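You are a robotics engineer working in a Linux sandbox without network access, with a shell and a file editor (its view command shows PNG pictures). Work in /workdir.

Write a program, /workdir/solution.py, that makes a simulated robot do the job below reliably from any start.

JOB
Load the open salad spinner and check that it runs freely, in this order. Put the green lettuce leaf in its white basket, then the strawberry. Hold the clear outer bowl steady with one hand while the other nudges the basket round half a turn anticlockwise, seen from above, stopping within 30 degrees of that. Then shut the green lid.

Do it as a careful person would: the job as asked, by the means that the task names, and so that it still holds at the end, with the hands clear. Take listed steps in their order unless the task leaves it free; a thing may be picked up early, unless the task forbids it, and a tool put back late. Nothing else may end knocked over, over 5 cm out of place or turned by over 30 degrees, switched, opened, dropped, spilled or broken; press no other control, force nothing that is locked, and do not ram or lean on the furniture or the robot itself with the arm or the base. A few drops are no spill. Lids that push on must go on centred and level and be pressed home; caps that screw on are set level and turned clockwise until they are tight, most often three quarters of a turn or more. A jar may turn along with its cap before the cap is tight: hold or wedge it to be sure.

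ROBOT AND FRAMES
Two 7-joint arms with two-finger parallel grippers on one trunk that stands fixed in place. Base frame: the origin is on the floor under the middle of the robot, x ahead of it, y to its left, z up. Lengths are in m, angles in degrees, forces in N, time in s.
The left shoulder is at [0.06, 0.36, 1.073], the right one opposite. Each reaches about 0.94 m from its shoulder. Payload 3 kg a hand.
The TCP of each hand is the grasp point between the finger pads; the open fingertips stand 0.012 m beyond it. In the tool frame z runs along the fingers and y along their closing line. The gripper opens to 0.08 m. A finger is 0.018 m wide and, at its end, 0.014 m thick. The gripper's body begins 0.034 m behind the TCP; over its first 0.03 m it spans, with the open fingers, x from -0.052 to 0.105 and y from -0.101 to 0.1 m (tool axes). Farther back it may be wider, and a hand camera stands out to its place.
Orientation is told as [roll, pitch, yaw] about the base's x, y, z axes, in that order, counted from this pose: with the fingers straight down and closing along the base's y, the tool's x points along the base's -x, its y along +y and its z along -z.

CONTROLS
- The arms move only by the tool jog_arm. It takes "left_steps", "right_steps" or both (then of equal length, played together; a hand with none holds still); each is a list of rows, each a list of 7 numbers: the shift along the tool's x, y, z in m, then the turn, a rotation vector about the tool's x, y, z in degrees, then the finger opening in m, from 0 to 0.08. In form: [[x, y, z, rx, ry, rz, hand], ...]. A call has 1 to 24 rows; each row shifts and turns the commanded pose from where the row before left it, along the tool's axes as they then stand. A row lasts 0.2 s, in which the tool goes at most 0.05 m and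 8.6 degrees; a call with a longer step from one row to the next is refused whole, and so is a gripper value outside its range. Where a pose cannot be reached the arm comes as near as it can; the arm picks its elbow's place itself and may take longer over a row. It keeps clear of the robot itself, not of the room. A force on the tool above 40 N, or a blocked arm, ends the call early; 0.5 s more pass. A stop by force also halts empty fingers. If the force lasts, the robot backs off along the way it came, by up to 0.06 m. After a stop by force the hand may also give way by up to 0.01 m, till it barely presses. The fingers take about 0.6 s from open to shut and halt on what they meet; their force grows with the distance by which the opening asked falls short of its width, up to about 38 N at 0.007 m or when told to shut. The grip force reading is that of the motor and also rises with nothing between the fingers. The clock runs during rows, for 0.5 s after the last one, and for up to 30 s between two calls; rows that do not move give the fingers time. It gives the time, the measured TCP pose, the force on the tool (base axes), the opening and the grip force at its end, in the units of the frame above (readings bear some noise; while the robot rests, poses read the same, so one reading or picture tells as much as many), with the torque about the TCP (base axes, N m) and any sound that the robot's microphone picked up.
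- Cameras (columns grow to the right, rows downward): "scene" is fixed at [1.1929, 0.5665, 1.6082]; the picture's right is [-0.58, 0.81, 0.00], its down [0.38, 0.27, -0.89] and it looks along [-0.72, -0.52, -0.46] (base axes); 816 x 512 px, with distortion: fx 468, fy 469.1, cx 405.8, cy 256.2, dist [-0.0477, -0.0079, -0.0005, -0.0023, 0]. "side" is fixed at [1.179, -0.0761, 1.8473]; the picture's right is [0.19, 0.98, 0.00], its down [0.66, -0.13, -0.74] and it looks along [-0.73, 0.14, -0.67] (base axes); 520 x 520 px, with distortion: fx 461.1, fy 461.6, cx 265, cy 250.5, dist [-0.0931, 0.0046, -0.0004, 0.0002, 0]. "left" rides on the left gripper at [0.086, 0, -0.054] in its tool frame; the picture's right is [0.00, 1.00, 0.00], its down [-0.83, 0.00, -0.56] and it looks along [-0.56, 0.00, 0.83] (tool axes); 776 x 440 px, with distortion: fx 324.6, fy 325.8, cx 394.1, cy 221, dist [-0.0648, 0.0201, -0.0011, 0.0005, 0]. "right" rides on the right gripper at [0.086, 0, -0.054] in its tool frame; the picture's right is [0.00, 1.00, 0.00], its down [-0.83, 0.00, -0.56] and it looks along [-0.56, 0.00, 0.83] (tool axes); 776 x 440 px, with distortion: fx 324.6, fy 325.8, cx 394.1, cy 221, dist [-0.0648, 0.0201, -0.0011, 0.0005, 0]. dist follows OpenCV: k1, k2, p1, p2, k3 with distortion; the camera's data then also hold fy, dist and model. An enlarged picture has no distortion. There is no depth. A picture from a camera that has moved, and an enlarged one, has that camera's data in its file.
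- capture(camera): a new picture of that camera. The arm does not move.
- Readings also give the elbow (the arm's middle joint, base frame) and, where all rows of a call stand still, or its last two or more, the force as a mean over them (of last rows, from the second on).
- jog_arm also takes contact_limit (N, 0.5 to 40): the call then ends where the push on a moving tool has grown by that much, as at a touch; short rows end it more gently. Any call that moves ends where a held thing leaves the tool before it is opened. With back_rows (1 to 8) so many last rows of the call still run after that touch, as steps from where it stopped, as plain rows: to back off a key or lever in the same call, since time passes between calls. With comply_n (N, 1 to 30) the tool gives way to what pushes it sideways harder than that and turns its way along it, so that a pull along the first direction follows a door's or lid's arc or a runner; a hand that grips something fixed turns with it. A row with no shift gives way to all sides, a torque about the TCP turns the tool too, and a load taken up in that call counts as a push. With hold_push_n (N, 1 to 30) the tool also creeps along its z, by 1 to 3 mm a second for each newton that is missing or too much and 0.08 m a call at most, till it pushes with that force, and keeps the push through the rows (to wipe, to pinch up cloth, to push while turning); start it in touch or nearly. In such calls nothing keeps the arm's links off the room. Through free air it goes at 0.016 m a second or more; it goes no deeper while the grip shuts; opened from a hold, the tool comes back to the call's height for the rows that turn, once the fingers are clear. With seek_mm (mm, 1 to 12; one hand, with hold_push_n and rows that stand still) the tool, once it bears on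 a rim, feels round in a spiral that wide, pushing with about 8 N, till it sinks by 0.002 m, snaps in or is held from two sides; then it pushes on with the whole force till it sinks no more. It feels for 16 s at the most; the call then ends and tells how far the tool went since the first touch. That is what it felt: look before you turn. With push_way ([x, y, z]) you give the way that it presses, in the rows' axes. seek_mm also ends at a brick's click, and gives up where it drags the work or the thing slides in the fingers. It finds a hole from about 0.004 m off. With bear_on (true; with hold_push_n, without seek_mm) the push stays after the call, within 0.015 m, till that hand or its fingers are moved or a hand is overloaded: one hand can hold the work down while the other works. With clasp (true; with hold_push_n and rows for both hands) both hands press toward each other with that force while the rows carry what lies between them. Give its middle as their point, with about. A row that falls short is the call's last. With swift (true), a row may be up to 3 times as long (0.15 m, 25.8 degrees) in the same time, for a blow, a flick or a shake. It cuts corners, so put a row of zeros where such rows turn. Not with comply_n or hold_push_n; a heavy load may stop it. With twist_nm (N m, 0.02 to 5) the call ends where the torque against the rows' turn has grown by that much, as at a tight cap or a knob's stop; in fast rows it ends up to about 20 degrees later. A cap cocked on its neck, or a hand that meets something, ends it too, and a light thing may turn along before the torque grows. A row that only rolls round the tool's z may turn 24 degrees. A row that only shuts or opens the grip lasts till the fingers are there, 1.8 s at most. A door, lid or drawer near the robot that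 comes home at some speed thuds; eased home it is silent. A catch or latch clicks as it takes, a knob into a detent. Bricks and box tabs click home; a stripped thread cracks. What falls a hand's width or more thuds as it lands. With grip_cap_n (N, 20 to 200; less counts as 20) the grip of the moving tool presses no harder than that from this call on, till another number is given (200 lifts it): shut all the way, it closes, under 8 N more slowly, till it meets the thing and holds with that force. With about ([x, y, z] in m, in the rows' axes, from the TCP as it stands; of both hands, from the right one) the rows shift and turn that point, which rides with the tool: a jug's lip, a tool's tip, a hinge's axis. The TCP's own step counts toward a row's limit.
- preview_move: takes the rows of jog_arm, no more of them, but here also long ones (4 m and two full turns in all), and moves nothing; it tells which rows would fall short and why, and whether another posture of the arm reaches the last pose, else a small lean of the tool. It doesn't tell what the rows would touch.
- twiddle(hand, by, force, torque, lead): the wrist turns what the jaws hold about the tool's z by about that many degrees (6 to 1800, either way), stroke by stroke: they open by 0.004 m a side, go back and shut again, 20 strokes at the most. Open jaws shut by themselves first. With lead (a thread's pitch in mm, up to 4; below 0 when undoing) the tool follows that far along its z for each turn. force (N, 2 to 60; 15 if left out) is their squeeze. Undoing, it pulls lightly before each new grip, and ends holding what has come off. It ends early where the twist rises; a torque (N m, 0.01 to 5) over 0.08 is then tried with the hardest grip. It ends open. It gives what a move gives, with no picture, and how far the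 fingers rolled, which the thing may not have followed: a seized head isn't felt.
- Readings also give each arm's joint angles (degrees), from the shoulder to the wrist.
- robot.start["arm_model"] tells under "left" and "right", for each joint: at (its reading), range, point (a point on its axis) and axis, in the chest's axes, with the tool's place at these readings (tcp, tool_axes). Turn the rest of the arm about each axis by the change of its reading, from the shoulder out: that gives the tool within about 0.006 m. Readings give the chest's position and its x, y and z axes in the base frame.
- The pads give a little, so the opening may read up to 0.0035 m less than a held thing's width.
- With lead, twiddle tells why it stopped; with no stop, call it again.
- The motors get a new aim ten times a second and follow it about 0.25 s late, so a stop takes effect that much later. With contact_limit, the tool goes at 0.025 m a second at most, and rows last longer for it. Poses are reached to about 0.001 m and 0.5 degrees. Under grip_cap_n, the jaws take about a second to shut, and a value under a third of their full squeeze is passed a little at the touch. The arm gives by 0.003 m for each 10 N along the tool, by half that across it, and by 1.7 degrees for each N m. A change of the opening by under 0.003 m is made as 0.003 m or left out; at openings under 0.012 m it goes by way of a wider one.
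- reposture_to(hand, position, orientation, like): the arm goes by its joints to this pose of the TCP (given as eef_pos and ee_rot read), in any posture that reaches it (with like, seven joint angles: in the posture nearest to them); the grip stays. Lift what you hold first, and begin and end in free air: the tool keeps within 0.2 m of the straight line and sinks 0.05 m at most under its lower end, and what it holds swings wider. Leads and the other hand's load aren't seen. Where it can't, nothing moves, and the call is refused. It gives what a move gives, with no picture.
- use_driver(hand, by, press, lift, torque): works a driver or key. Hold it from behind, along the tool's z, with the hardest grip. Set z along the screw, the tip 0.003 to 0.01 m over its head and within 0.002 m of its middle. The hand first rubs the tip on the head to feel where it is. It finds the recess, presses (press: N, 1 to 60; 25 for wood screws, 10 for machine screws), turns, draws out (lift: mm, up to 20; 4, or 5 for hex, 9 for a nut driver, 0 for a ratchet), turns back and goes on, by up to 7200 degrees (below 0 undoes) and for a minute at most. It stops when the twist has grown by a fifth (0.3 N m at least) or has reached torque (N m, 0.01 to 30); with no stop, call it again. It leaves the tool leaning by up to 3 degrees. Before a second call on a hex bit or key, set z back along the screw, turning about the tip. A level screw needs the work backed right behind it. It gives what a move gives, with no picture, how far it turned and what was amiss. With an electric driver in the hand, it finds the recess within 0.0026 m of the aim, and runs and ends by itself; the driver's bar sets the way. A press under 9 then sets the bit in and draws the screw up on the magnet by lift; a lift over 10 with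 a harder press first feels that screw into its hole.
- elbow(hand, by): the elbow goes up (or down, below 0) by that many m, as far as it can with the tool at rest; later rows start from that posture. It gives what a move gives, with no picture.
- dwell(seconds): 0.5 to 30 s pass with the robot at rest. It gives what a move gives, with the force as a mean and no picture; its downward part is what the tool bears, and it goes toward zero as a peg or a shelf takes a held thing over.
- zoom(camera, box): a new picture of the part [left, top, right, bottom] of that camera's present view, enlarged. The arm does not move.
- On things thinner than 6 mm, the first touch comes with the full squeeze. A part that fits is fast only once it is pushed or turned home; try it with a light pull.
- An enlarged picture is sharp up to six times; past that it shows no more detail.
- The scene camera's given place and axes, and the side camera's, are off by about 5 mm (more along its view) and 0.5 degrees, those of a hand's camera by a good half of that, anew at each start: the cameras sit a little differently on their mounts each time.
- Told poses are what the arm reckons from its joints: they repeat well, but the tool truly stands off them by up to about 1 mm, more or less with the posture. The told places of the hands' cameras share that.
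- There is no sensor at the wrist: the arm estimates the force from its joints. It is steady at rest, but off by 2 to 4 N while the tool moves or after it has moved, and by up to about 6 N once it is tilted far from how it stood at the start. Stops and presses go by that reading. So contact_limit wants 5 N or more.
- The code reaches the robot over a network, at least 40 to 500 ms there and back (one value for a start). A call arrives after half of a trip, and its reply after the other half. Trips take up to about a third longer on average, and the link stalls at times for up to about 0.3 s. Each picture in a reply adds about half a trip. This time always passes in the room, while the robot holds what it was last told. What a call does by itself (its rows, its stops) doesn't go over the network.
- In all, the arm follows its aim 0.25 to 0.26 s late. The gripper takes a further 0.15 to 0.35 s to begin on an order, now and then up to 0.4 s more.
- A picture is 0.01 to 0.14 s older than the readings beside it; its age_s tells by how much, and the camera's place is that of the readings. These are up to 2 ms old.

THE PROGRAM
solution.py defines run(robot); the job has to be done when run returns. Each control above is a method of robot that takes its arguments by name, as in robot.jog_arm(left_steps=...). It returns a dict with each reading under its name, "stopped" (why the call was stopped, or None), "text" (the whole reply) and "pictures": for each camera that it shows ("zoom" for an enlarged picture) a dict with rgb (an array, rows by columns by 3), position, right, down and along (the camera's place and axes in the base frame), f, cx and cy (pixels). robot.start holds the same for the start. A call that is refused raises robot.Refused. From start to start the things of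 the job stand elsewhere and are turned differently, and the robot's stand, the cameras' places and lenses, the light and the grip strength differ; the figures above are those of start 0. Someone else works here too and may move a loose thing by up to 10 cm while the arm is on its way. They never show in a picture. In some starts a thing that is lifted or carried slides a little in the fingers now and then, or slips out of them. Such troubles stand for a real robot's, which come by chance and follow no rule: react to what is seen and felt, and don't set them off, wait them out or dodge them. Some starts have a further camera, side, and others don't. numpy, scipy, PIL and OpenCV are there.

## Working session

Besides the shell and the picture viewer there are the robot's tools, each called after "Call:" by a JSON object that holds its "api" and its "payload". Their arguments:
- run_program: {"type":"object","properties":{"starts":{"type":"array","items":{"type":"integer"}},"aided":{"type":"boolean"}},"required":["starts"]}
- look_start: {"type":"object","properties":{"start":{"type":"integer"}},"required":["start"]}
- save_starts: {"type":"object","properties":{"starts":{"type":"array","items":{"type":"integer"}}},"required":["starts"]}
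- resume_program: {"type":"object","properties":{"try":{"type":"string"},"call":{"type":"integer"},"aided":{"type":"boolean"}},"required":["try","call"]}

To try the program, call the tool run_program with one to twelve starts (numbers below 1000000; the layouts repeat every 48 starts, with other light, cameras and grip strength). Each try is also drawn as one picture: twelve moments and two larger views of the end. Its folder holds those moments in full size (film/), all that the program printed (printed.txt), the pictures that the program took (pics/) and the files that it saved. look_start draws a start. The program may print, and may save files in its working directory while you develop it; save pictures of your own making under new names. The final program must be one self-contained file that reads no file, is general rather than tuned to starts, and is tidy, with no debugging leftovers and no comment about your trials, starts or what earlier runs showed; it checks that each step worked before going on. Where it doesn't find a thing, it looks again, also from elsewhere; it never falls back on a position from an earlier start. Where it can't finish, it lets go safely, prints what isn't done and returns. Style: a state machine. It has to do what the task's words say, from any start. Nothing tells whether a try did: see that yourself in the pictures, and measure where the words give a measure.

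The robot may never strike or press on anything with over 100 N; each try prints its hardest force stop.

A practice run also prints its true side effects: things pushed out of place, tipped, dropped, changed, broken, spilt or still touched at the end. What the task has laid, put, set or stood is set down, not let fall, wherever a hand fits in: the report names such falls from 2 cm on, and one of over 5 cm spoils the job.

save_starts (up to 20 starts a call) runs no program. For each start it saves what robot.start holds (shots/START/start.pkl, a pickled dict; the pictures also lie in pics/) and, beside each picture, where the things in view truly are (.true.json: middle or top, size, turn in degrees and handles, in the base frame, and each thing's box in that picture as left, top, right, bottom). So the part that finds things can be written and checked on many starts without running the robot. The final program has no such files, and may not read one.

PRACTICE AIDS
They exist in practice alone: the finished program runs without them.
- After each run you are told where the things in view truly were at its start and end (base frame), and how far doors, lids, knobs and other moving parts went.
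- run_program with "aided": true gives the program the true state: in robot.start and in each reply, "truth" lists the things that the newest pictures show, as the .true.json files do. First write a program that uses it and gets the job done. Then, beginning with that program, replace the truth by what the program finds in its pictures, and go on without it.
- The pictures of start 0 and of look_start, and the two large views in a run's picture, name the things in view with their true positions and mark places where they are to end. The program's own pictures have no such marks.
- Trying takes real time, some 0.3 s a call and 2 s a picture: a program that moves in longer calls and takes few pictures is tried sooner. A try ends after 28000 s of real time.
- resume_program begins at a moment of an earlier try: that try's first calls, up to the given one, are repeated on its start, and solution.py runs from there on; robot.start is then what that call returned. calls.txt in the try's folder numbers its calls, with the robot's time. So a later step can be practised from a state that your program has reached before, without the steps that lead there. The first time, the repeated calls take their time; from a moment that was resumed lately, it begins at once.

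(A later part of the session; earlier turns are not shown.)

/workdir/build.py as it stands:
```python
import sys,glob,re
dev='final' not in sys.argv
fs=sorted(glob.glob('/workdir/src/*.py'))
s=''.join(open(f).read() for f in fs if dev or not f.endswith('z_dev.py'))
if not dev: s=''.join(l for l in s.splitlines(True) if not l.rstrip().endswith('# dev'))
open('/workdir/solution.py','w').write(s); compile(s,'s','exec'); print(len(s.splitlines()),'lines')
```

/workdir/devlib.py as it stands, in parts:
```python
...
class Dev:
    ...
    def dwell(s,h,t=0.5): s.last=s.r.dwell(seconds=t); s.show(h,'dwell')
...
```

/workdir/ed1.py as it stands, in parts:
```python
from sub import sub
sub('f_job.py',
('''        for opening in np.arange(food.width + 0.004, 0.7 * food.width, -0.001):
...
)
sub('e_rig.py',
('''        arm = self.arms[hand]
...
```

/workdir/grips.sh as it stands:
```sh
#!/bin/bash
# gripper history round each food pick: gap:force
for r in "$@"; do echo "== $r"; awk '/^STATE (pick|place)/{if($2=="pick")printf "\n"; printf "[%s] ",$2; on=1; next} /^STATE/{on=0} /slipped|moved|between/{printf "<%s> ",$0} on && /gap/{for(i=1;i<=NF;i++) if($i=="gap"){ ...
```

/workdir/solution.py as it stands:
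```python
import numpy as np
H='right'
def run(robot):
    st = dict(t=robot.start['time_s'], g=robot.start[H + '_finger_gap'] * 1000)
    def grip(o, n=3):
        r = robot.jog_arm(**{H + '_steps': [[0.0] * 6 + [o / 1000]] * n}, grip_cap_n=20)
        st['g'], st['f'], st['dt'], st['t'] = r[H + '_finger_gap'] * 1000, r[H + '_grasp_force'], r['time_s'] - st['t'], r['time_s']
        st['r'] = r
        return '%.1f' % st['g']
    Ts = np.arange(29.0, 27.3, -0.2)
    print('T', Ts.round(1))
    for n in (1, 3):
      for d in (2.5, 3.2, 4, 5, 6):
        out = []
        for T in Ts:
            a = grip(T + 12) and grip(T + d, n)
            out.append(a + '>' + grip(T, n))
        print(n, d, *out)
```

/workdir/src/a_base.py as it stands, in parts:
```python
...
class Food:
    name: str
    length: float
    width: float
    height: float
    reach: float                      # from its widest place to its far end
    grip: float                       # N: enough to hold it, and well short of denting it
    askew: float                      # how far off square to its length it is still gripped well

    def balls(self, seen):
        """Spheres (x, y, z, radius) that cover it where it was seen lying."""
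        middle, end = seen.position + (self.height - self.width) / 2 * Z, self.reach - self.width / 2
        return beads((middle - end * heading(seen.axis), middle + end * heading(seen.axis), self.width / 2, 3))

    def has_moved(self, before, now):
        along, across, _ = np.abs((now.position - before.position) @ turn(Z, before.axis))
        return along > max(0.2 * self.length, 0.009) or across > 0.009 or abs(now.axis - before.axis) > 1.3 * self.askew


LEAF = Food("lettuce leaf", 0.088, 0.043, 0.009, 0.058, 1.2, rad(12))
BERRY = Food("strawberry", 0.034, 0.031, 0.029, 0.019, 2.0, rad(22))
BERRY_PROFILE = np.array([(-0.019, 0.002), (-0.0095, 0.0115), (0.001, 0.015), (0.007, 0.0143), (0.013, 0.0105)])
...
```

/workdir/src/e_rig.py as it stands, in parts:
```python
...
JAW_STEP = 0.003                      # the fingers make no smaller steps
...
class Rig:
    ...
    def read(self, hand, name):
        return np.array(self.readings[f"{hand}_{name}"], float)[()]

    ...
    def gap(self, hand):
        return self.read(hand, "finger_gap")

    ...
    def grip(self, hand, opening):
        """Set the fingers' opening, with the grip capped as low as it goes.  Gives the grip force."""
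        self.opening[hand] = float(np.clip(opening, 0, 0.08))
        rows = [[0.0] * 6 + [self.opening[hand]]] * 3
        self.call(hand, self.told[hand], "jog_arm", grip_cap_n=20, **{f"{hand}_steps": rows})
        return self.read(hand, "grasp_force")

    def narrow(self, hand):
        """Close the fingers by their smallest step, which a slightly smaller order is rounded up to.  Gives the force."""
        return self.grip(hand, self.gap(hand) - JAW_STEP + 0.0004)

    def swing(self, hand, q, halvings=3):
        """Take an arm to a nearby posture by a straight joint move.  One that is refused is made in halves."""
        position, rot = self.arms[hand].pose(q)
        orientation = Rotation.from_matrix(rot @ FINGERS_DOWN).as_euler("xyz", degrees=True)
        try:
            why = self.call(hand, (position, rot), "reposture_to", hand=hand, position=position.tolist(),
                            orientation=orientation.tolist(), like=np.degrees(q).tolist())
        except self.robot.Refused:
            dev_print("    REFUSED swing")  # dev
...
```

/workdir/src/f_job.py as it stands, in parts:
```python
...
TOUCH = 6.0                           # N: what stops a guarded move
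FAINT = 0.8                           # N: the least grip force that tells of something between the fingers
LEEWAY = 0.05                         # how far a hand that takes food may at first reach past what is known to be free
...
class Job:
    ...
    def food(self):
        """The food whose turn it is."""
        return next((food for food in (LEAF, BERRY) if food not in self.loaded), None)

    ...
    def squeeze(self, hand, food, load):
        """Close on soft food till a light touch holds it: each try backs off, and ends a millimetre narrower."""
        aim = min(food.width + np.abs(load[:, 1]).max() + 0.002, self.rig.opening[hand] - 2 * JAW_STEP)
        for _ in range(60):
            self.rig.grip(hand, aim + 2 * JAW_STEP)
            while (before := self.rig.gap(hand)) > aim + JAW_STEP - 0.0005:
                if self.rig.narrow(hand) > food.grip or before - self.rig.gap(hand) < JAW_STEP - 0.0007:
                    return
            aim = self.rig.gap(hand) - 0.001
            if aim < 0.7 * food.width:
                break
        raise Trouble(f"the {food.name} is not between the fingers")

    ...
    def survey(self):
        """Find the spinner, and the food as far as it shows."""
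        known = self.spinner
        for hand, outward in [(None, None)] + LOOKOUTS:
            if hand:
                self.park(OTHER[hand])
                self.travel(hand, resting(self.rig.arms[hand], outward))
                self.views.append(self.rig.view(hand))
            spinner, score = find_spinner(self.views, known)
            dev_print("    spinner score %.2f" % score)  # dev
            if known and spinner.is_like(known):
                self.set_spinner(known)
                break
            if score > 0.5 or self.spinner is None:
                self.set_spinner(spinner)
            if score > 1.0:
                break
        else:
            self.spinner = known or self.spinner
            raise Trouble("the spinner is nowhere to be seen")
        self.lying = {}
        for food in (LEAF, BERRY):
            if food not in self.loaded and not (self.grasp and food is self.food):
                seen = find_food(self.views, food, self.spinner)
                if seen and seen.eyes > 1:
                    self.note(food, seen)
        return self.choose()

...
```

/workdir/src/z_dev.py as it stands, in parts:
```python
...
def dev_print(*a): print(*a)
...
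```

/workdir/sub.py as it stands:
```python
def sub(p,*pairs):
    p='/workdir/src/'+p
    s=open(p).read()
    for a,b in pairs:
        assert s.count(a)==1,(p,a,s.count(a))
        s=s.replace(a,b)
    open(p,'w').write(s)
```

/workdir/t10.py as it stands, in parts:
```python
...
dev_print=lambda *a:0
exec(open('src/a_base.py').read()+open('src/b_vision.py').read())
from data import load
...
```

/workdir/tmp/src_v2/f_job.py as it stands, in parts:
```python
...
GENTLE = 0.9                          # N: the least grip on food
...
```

Call:
{"api": "resume_program", "payload": {"try": "043_start66", "call": 90}}

```text
start 66: the program ran to its end; ended at 672 s after 270 calls; force stops 0; side effects: none; picture: runs/046_start66/film.png
truly, at the start (base frame, m): lettuce leaf middle [0.71, 0.287, 0.904], turned -121.0 degrees; salad spinner basket top [0.452, 0.463, 0.916], turned 19.0 degrees; strawberry middle [0.325, 0.733, 0.914], turned -48.0 degrees; salad spinner middle [0.449, 0.47, 0.964], turned 19.0 degrees; salad spinner basket middle [0.452, 0.463, 0.947], turned to -0.0 degrees (shut 0.0, open 360.0); salad spinner lid middle [0.395, 0.626, 1.158], turned to 105.0 degrees (shut 0.0, open 105.0)
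truly, at the end (base frame, m): lettuce leaf middle [0.43, 0.44, 0.92], turned -123.0 degrees; salad spinner basket top [0.452, 0.463, 0.916], turned 19.0 degrees; strawberry middle [0.325, 0.732, 0.914], turned -48.0 degrees; salad spinner middle [0.449, 0.47, 0.964], turned 19.0 degrees; salad spinner basket middle [0.452, 0.463, 0.947], turned to -0.0 degrees (shut 0.0, open 360.0); salad spinner lid middle [0.395, 0.626, 1.158], turned to 105.0 degrees (shut 0.0, open 105.0); salad spinner crank middle [0.383, 0.66, 1.103], turned to -0.0 degrees (shut 0.0, open 360.0); soda carafe middle [0.55, 0.875, 0.995], turned -45.0 degrees; cream jug middle [0.41, 1.027, 0.975], turned -25.0 degrees; soda carafe middle [0.628, 0.798, 0.995], turned -45.0 degrees; ginger beer jug middle [0.551, 1.028, 0.975], turned -105.0 degrees; crown cap middle [0.709, 0.684, 0.908], turned 135.0 degrees; crown cap middle [0.741, 0.717, 0.908], turned 135.0 degrees; crown cap tin middle [0.741, 0.684, 0.91], turned 139.0 degrees; crown cap middle [0.741, 0.652, 0.908], turned 135.0 degrees
truly, parts that move: salad spinner basket turns from 0 (shut) to 360 (open) degrees: -0 at the start, -0 to -0 on the way, -0 at the end; salad spinner lid turns from 0 (shut) to 105 (open) degrees: 105 at the start, 105 to 105 on the way, 105 at the end; salad spinner crank turns from 0 (shut) to 360 (open) degrees: -0 at the start, -0 to -0 on the way, -0 at the end
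T [29.  28.8 28.6 28.4 28.2 28.  27.8 27.6 27.4]
1 2.5 32.0>28.9 30.8>28.1 30.8>28.1 30.8>28.1 30.8>28.1 30.0>26.9 30.0>26.9 30.0>26.9 30.0>26.9
1 3.2 32.0>28.9 32.0>28.9 32.0>28.9 32.0>28.1 30.8>28.1 30.8>28.1 30.8>28.1 30.8>28.1 30.8>26.9
1 4 33.1>28.9 33.1>28.9 33.1>28.9 32.0>28.1 32.0>28.1 32.0>28.1 32.0>28.1 32.0>28.1 30.8>26.9
1 5 33.9>28.9 33.9>28.9 33.9>28.9 33.1>28.1 33.1>28.1 33.1>28.1 33.1>28.1 33.1>28.1 32.0>26.9
1 6 35.1>28.9 35.1>28.9 35.1>28.9 33.9>28.1 33.9>28.1 33.9>28.1 33.9>28.1 33.9>28.1 33.1>26.9
3 2.5 32.0>28.9 30.8>28.1 30.8>28.1 30.8>28.1 30.8>28.1 30.0>26.9 30.0>26.9 30.0>26.9 30.0>26.9
3 3.2 32.0>28.9 32.0>28.9 32.0>28.9 32.0>28.1 30.8>28.1 30.8>28.1 30.8>28.1 30.8>28.1 30.8>26.9
3 4 33.1>28.9 33.1>28.9 33.1>28.9 32.0>28.1 32.0>28.1 32.0>28.1 32.0>28.1 32.0>28.1 30.8>26.9
3 5 33.9>28.9 33.9>28.9 33.9>28.9 33.1>28.1 33.1>28.1 33.1>28.1 33.1>28.1 33.1>28.1 32.0>26.9
3 6 35.1>28.9 35.1>28.9 35.1>28.9 33.9>28.1 33.9>28.1 33.9>28.1 33.9>28.1 33.9>28.1 33.1>26.9
```

```bash
cd /workdir; ./grips.sh runs/036_start{13,17,18,1} runs/032_start5 runs/040_start10 runs/039_start4| cut -c1-700; grep -B8 -A2 "18.3 N" runs/036_start13/printed.txt | sed -E 's/ at \[.*\] F/ F/' | cut -c1-150 | head -14
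```

```text
== runs/036_start13

[pick] 41.3:0.6 46.3:0.1 43.2:0.0 40.8:1.7 40.8:0.9 [place] r40.8:1.5 r40.8:2.0 r40.8:1.5 r40.8:1.5 r40.8:0.5 40.8:0.6 r40.8:1.3 r40.6:0.8 40.6:0.7 
[pick] <pick: the strawberry has been moved> 
[pick] 30.2:0.6 35.3:0.0 32.2:0.0 29.8:1.3 33.6:0.0 30.7:0.1 25.7:18.3 27.8:0.0 27.8:0.1 27.8:0.0 24.7:0.1 21.8:0.0 18.7:0.1 15.8:0.0 <pick: the strawberry has slipped out> 
[pick] 26.4:0.6 31.2:0.0 28.3:0.1 25.9:0.8 29.8:0.1 26.9:0.1 25.0:2.9 25.0:3.3 [place] r25.0:3.8 r25.0:3.1 25.0:3.4 37.0:0.1 37.0:0.2 
== runs/036_start17

[pick] <pick: the lettuce leaf has been moved> 
[pick] 43.8:0.6 48.8:0.0 45.8:0.0 43.2:1.4 43.2:1.1 [place] r43.2:0.9 r43.2:1.2 43.2:1.0 
[pick] 30.4:0.9 35.4:0.1 32.4:0.0 30.0:1.6 34.0:0.1 31.1:1.1 29.2:3.5 29.2:3.6 [place] r29.2:4.4 r29.2:3.6 r29.2:4.0 r29.2:4.6 r29.2:4.6 29.0:3.2 41.0:0.1 41.0:0.0 
== runs/036_start18

[pick] 43.5:0.4 47.5:0.0 44.5:0.1 42.2:2.0 42.2:2.6 [place] r42.0:1.6 [place] r42.0:1.9 42.0:1.9 
[pick] 29.4:1.0 34.4:0.0 31.5:0.1 29.0:1.4 33.0:0.1 30.0:0.1 27.7:5.5 27.7:4.9 [place] r27.7:5.3 r27.7:5.2 r27.7:5.3 r27.7:5.5 r27.7:5.5 27.7:5.5 39.7:0.0 39.7:0.0 
== runs/036_start1

[pick] 43.5:0.7 48.4:0.2 45.5:0.1 42.9:1.2 47.0:0.0 44.1:0.0 42.3:2.6 42.3:2.3 [place] r42.3:2.3 r42.3:2.7 r42.3:3.0 42.3:3.1 
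[pick] 30.2:0.7 35.1:0.0 32.2:0.1 29.6:0.9 33.6:0.1 30.7:0.1 28.7:1.6 32.8:0.0 30.2:0.8 28.4:3.2 28.4:3.0 [place] r28.4:3.6 r28.4:3.2 r28.4:3.1 28.4:3.0 40.6:0.0 40.6:0.0 
== runs/032_start5

[pick] 43.2:0.8 48.2:0.1 45.4:0.0 42.7:1.5 42.7:0.8 [place] r42.7:1.6 r42.7:1.5 42.7:1.2 
[pick] 30.2:0.6 35.3:0.0 32.4:0.0 29.8:0.7 33.6:0.0 30.7:0.1 28.6:2.8 28.6:3.4 [place] r28.6:3.1 r28.6:3.3 28.6:3.3 40.6:0.1 40.6:0.1 
== runs/040_start10

[pick] 43.2:0.5 48.1:0.0 45.1:0.2 42.6:1.2 47.5:0.1 44.5:0.2 42.1:2.7 42.1:2.2 [place] r42.1:2.1 r42.1:2.2 r42.1:2.1 42.1:2.2 
[pick] 32.4:1.1 37.4:0.0 34.3:0.0 31.9:2.0 36.9:0.0 33.9:0.1 31.6:2.3 30.9:0.1 30.9:0.0 <pick: the strawberry has slipped out> 
[pick] 30.1:1.0 35.1:0.0 32.1:0.0 29.5:1.3 34.7:0.0 31.6:0.0 29.3:1.9 34.2:0.1 31.2:0.0 29.0:3.2 29.0:3.1 [place] r29.0:3.4 r29.0:3.2 r29.0:2.9 r29.0:3.2 r29.0:2.8 r29.0:3.2 r29.0:3.2 29.0:2.8 40.9:0.0 40.9:0.1 
== runs/039_start4

[pick] 43.2:1.4 43.2:0.5 [place] r43.2:1.1 r43.2:1.0 r43.2:1.3 43.2:0.7 
[pick] 
[pick] 
[pick] 
[pick] 31.5:0.8 36.6:0.2 33.6:0.0 30.9:1.6 36.0:0.0 33.0:0.1 30.6:1.9 35.4:0.0 32.4:0.1 30.3:3.0 30.3:3.3 [place] r30.3:3.4 r30.3:2.8 r30.3:3.3 30.3:2.9 42.3:0.1 42.3:0.0 
       161.9 left jog_ar F [ 0.2 -0.2  1.4] gap 0.0360/0.0360 0.1 N 
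       163.2 left jog_ar F [ 0.2 -0.2  1.5] gap 0.0331/0.0334 0.0 N 
       164.5 left jog_ar F [ 0.2 -0.2  1.5] gap 0.0302/0.0305 0.6 N 
       166.2 left jog_ar F [ 0.1 -0.1  1.4] gap 0.0353/0.0350 0.0 N 
       167.6 left jog_ar F [ 0.3 -0.2  1.5] gap 0.0322/0.0327 0.0 N 
       168.9 left jog_ar F [ 0.2 -0.3  1.4] gap 0.0298/0.0296 1.3 N 
       170.4 left jog_ar F [ 0.2 -0.2  1.4] gap 0.0336/0.0340 0.0 N 
       171.7 left jog_ar F [ 0.3 -0.2  1.5] gap 0.0307/0.0310 0.1 N 
       173.3 left jog_ar F [ 0.1 -0.1  1.6] gap 0.0257/0.0281 18.3 N stopped in row 3 (left hand): the held thing left the tool; the commanded pose is
       176.1 left jog_ar F [ 0.2 -0.5 -0.7] gap 0.0278/0.0281 0.0 N 
       177.3 left jog_ar F [ 0.2 -0.5 -0.8] gap 0.0278/0.0281 0.1 N 
```

```bash
cd /workdir; export OMP_NUM_THREADS=1 OPENBLAS_NUM_THREADS=1; cat > ed2.py <<'EOF'
from sub import sub
sub('a_base.py',
('''    grip: float                       # N: enough to hold it, and well short of denting it
''',''),('0.058, 1.2, ','0.058, '),('0.019, 2.0, ','0.019, '))
sub('e_rig.py',
('''        """Close the fingers by their smallest step, which a slightly smaller order is rounded up to.  Gives the force."""
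        return self.grip(hand, self.gap(hand) - JAW_STEP + 0.0004)
''','''        """Close the fingers by their smallest step, which a slightly smaller order is rounded up to.

        Gives the grip force: where there is any, as a mean of several readings.
        """
        forces = [self.grip(hand, self.gap(hand) - JAW_STEP + 0.0004)]
        while 0.4 < np.mean(forces) < 2.5 and len(forces) < 5:
            self.readings = self.robot.dwell(seconds=0.5)
            forces.append(self.read(hand, "grasp_force"))
        dev_print("        forces", forces) if len(forces) > 1 else 0  # dev
        return np.mean(forces)
'''))
sub('f_job.py',
('''FAINT = 0.8 ''','''GENTLE = 1.2                          # N: a grip that holds the food, well short of denting it
FAINT = 0.8 '''),
('> food.grip or','> GENTLE or'))
EOF
python ed2.py && python build.py; sed -i 's/dev_print("        forces", forces)/dev_print("        forces", *forces)/' src/e_rig.py; python build.py; cp solution.py tmp/dev_047.py; ./show.sh runs/043_start69 200 | awk '/STATE inspect/{n++} n==1' | head -60
```

```text
1550 lines
1550 lines
STATE inspect 76.7
    plan looking right cost 0.57 fault 0.0000 [ 0.355  0.094 -2.905  0.42 ] [  35.   45.   31.   38.  -41.   79. -140.]
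        truth leaf ([0.685, 0.193, 0.92], 168.0, 0)
    ring score 0.83
    spinner [0.6532 0.1937] 98.7 ERR [-1.8  0.7] -0.2
    lid score 0.32
    spinner [0.6532 0.1937] 99.2 ERR [-1.8  0.7] 0.3
    contents ['1.08', '0.00'] turned 0 true 0.0
STATE pick 79.2
    plan grasping left cost 8.12 fault 0.0052 [ 2.371  1.017 -0.209  0.    -0.013 -0.003  0.047] [ -69.   56.   60.   98. -155.  -17.  -98.]
    plan grasping right cost 4.28 fault 0.1513 [ 0.947 -0.624 -0.076  0.    -0.028  0.008  0.019] [50. 58. -3. 56.  2. 19. -5.]
pick: the strawberry is out of reach
STATE recover 79.2
STATE survey 79.2
    spinner score 2.42
    spinner [0.6532 0.1937] 99.2 ERR [-1.8  0.7] 0.3
    food strawberry [0.7408 0.4091] 0 w 2.62 eyes 4 ERR [-0.2  2.1] -60
STATE pick 79.2
    plan grasping left cost 7.34 fault 0.0033 [ 2.387  0.997 -0.191  0.    -0.015 -0.023  0.043] [ -69.   54.   57.   96. -153.  -21.  -99.]
    plan placing left cost 1.60 fault 0.0003 [-2.021  0.129 -0.294 -0.001  0.003  0.959] [ -2.  19.  24.  93. -16.  87. -90.]
    plan grasping right cost 5.74 fault 0.1450 [ 3.306  0.942 -0.134  0.    -0.035  0.015  0.012] [  58.   90.  -50.    8.   10.   43. -122.]
    REFUSED swing
pick: the left arm took another posture
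STATE recover 111.5
STATE survey 111.5
    spinner score 1.01
    spinner [0.6655 0.1887] 99.2 ERR [10.5 -4.3] 0.3
    food strawberry [0.754  0.4044] 0 w 1.29 eyes 2 ERR [13.  -2.6] -60
STATE pick 111.5
    plan grasping left cost 8.84 fault 0.0033 [ 2.377  0.999 -0.199  0.    -0.041 -0.024  0.044] [ -68.   56.   56.   94. -154.  -22.  -99.]
    plan placing left cost 1.59 fault 0.0004 [-2.201  0.113 -0.298 -0.     0.003  0.959] [-15.  24.  40.  90. -24.  88. -95.]
    plan grasping right cost 7.25 fault 0.1531 [ 0.53  -0.857  0.182  0.     0.057  0.043  0.011] [ 58.  71. -15.  42.   8.  18.  18.]
    food strawberry [0.7405 0.4086] 65 w 0.97 eyes 1 ERR [-0.5  1.6] 5
    plan grasping left cost 16.27 fault 0.0005 [ 1.136  0.957 -0.209  0.    -0.003 -0.005  0.043] [ -92.   90.   83.  121.  -84.   29. -200.]
    food strawberry [0.7404 0.4079] 65 w 0.96 eyes 1 ERR [-0.6  0.9] 5
    plan grasping left cost 15.93 fault 0.0009 [ 1.136  0.957 -0.209  0.    -0.003 -0.005  0.043] [ -91.   87.   82.  121.  -82.   26. -200.]
    food strawberry [0.7407 0.4078] 65 w 0.96 eyes 1 ERR [-0.3  0.8] 5
STATE place 178.4
        truth strawberry ([0.641, 0.205, 1.067], -93.0, 49)
    ring score 0.48
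    spinner [0.6542 0.1941] 99.2 ERR [-0.8  1.1] 0.3
    plan placing left cost 1.12 fault 0.0004 [-2.201  0.113 -0.298 -0.     0.003  0.959] [-15.  21.  39.  94. -23.  87. -96.]
        truth strawberry ([0.63, 0.211, 0.952], -93.0, 49)
```

```bash
cd /workdir; awk '/STATE survey 79.2/{n++} n==1' runs/043_start69/printed.txt | cut -c1-170 | head -48; grep -c REFUSED runs/04[023]_start*/printed.txt | grep -v ":0"; grep -l "another posture" runs/*/printed.txt
```

```text
STATE survey 79.2
    spinner score 2.42
    spinner [0.6532 0.1937] 99.2 ERR [-1.8  0.7] 0.3
    food strawberry [0.7408 0.4091] 0 w 2.62 eyes 4 ERR [-0.2  2.1] -60
STATE pick 79.2
    plan grasping left cost 7.34 fault 0.0033 [ 2.387  0.997 -0.191  0.    -0.015 -0.023  0.043] [ -69.   54.   57.   96. -153.  -21.  -99.]
    plan placing left cost 1.60 fault 0.0003 [-2.021  0.129 -0.294 -0.001  0.003  0.959] [ -2.  19.  24.  93. -16.  87. -90.]
    plan grasping right cost 5.74 fault 0.1450 [ 3.306  0.942 -0.134  0.    -0.035  0.015  0.012] [  58.   90.  -50.    8.   10.   43. -122.]
        99.8 right repost at [ 0.717  -0.2136  1.3611] off [ 0.4 -0.5 -0.5] F [0.7 0.8 0.3] gap 0.0540/0.0540 0.1 N 
       102.4 right repost at [ 0.5302 -0.535   1.4368] off [ 0.8  0.8 -0.7] F [ 1.3 -0.8 -0.4] gap 0.0540/0.0540 0.0 N 
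       104.5 right repost at [ 0.239  -0.6123  1.4667] off [ 0.9  1.4 -0.4] F [-0.3  1.3  0.6] gap 0.0540/0.0540 0.0 N 
       106.2 left jog_ar at [0.2374 0.6139 1.4667] off [-0.2 -0.2 -0.4] F [ 0.3 -0.1 -0.2] gap 0.0607/0.0590 0.0 N 
    REFUSED swing
       108.2 left repost at [0.2811 0.7388 1.449 ] off [ 0.1 -0.2 -0.4] F [-0.7 -1.5  0. ] gap 0.0607/0.0590 0.1 N 
       111.5 left repost at [0.3576 0.8245 1.4437] off [ 0.6 -0.4  0.6] F [ 0.4 -0.7  1.1] gap 0.0607/0.0590 0.2 N 
pick: the left arm took another posture
STATE recover 111.5
STATE survey 111.5
    spinner score 1.01
    spinner [0.6655 0.1887] 99.2 ERR [10.5 -4.3] 0.3
    food strawberry [0.754  0.4044] 0 w 1.29 eyes 2 ERR [13.  -2.6] -60
STATE pick 111.5
    plan grasping left cost 8.84 fault 0.0033 [ 2.377  0.999 -0.199  0.    -0.041 -0.024  0.044] [ -68.   56.   56.   94. -154.  -22.  -99.]
    plan placing left cost 1.59 fault 0.0004 [-2.201  0.113 -0.298 -0.     0.003  0.959] [-15.  24.  40.  90. -24.  88. -95.]
    plan grasping right cost 7.25 fault 0.1531 [ 0.53  -0.857  0.182  0.     0.057  0.043  0.011] [ 58.  71. -15.  42.   8.  18.  18.]
       124.7 left jog_ar at [0.3572 0.8248 1.4435] off [ 0.2 -0.1  0.4] F [-0.2 -0.8  1.5] gap 0.0607/0.0590 0.1 N 
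       127.3 left repost at [0.4686 0.7844 1.4888] off [-0.8  0.3  0. ] F [-1.5 -0.6  4.5] gap 0.0607/0.0590 0.1 N 
       128.8 left repost at [0.5838 0.7037 1.3513] off [-0.9  0.6 -0.1] F [-0.4 -0.3  4.8] gap 0.0607/0.0590 0.0 N 
       130.3 left repost at [0.5467 0.6281 1.0969] off [-0.5  0.8 -0.4] F [ 0.3 -0.4  3.4] gap 0.0607/0.0590 0.0 N 
       131.9 left repost at [0.635  0.5322 0.9486] off [-0.8  1.1  0.1] F [-0.7  0.   1.1] gap 0.0607/0.0590 0.1 N 
       133.6 left repost at [0.6982 0.47   0.9565] off [-1.3  0.1 -0.3] F [ 0.3 -0.2  1. ] gap 0.0607/0.0590 0.0 N 
    food strawberry [0.7405 0.4086] 65 w 0.97 eyes 1 ERR [-0.5  1.6] 5
    plan grasping left cost 16.27 fault 0.0005 [ 1.136  0.957 -0.209  0.    -0.003 -0.005  0.043] [ -92.   90.   83.  121.  -84.   29. -200.]
       141.7 left repost at [0.7136 0.4755 0.9871] off [0.1 0.1 0.4] F [-0.3  0.2  0.6] gap 0.0607/0.0590 0.0 N 
       143.5 left repost at [0.6773 0.4775 0.9913] off [ 0.1 -0.4  0.8] F [1.  0.6 1. ] gap 0.0607/0.0590 0.2 N 
       144.9 left repost at [0.6946 0.4485 0.974 ] off [ 0.4 -0.1  0.2] F [-0.7  0.2  1.1] gap 0.0607/0.0590 0.1 N 
    food strawberry [0.7404 0.4079] 65 w 0.96 eyes 1 ERR [-0.6  0.9] 5
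    plan grasping left cost 15.93 fault 0.0009 [ 1.136  0.957 -0.209  0.    -0.003 -0.005  0.043] [ -91.   87.   82.  121.  -82.   26. -200.]
       147.1 left jog_ar at [0.7138 0.4265 0.9575] off [ 0.4 -0.5 -0.1] F [-1.6  0.3  1.4] gap 0.0607/0.0590 0.0 N 
    food strawberry [0.7407 0.4078] 65 w 0.96 eyes 1 ERR [-0.3  0.8] 5
       149.6 left jog_ar at [0.737  0.41   0.9206] off [-0.1 -0.2  0. ] F [-1.1  0.5  2.5] gap 0.0607/0.0590 0.0 N 
       151.4 left jog_ar at [0.7369 0.4102 0.9206] off [-0.2 -0.   0. ] F [-1.   0.4  2.4] gap 0.0427/0.0427 0.0 N 
       152.6 left jog_ar at [0.7369 0.4102 0.9206] off [-0.2 -0.   0. ] F [-1.   0.5  2.6] gap 0.0396/0.0401 0.1 N 
       153.7 left jog_ar at [0.7369 0.4102 0.9206] off [-0.2 -0.   0. ] F [-1.1  0.6  2.5] gap 0.0367/0.0370 0.0 N 
       155.1 left jog_ar at [0.7369 0.4102 0.9206] off [-0.2 -0.   0. ] F [-1.   0.5  2.5] gap 0.0418/0.0417 0.0 N 
       156.2 left jog_ar at [0.7369 0.4102 0.9206] off [-0.2 -0.   0. ] F [-0.8  0.4  2.5] gap 0.0386/0.0392 0.1 N 
       157.4 left jog_ar at [0.7369 0.4102 0.9206] off [-0.2 -0.   0. ] F [-0.9  0.4  2.5] gap 0.0358/0.0360 0.0 N 
       158.9 left jog_ar at [0.7369 0.4102 0.9206] off [-0.2 -0.   0. ] F [-1.   0.6  2.4] gap 0.0408/0.0408 0.1 N 
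runs/040_start10/printed.txt:3
runs/040_start3/printed.txt:3
runs/043_start69/printed.txt:1
runs/008_start23/printed.txt
runs/032_start1/printed.txt
runs/036_start18/printed.txt
runs/039_start0/printed.txt
runs/043_start69/printed.txt
```

View /workdir/runs/043_start69/film.png

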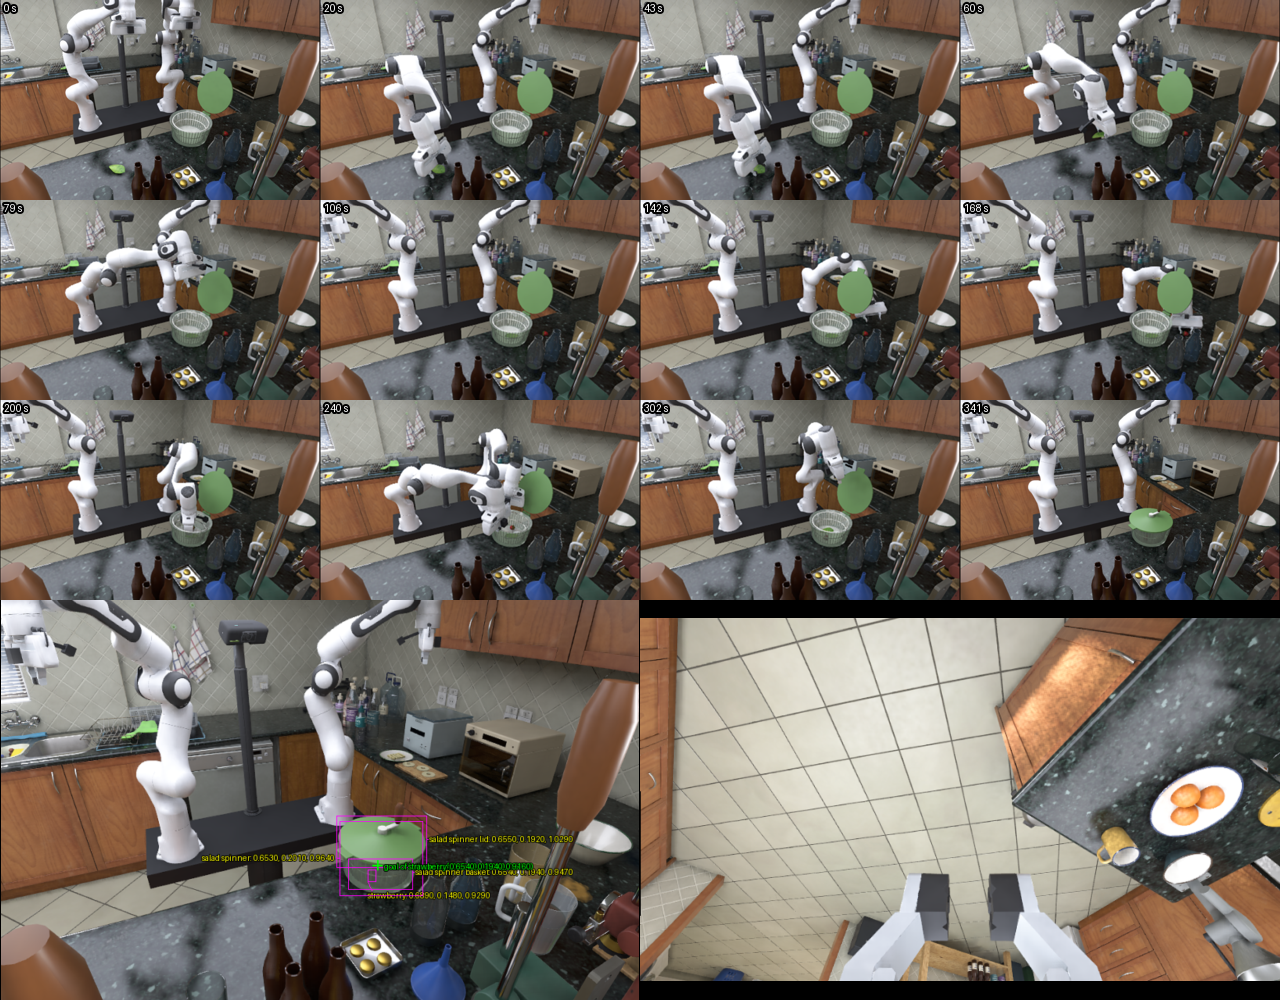

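```bash
cd /workdir; python - <<'EOF'
from sub import sub
sub('f_job.py',("if score > 1.0:","if score > 1.4:"))
EOF
python build.py; cp solution.py tmp/dev_047.py
```

```text
1550 lines
```

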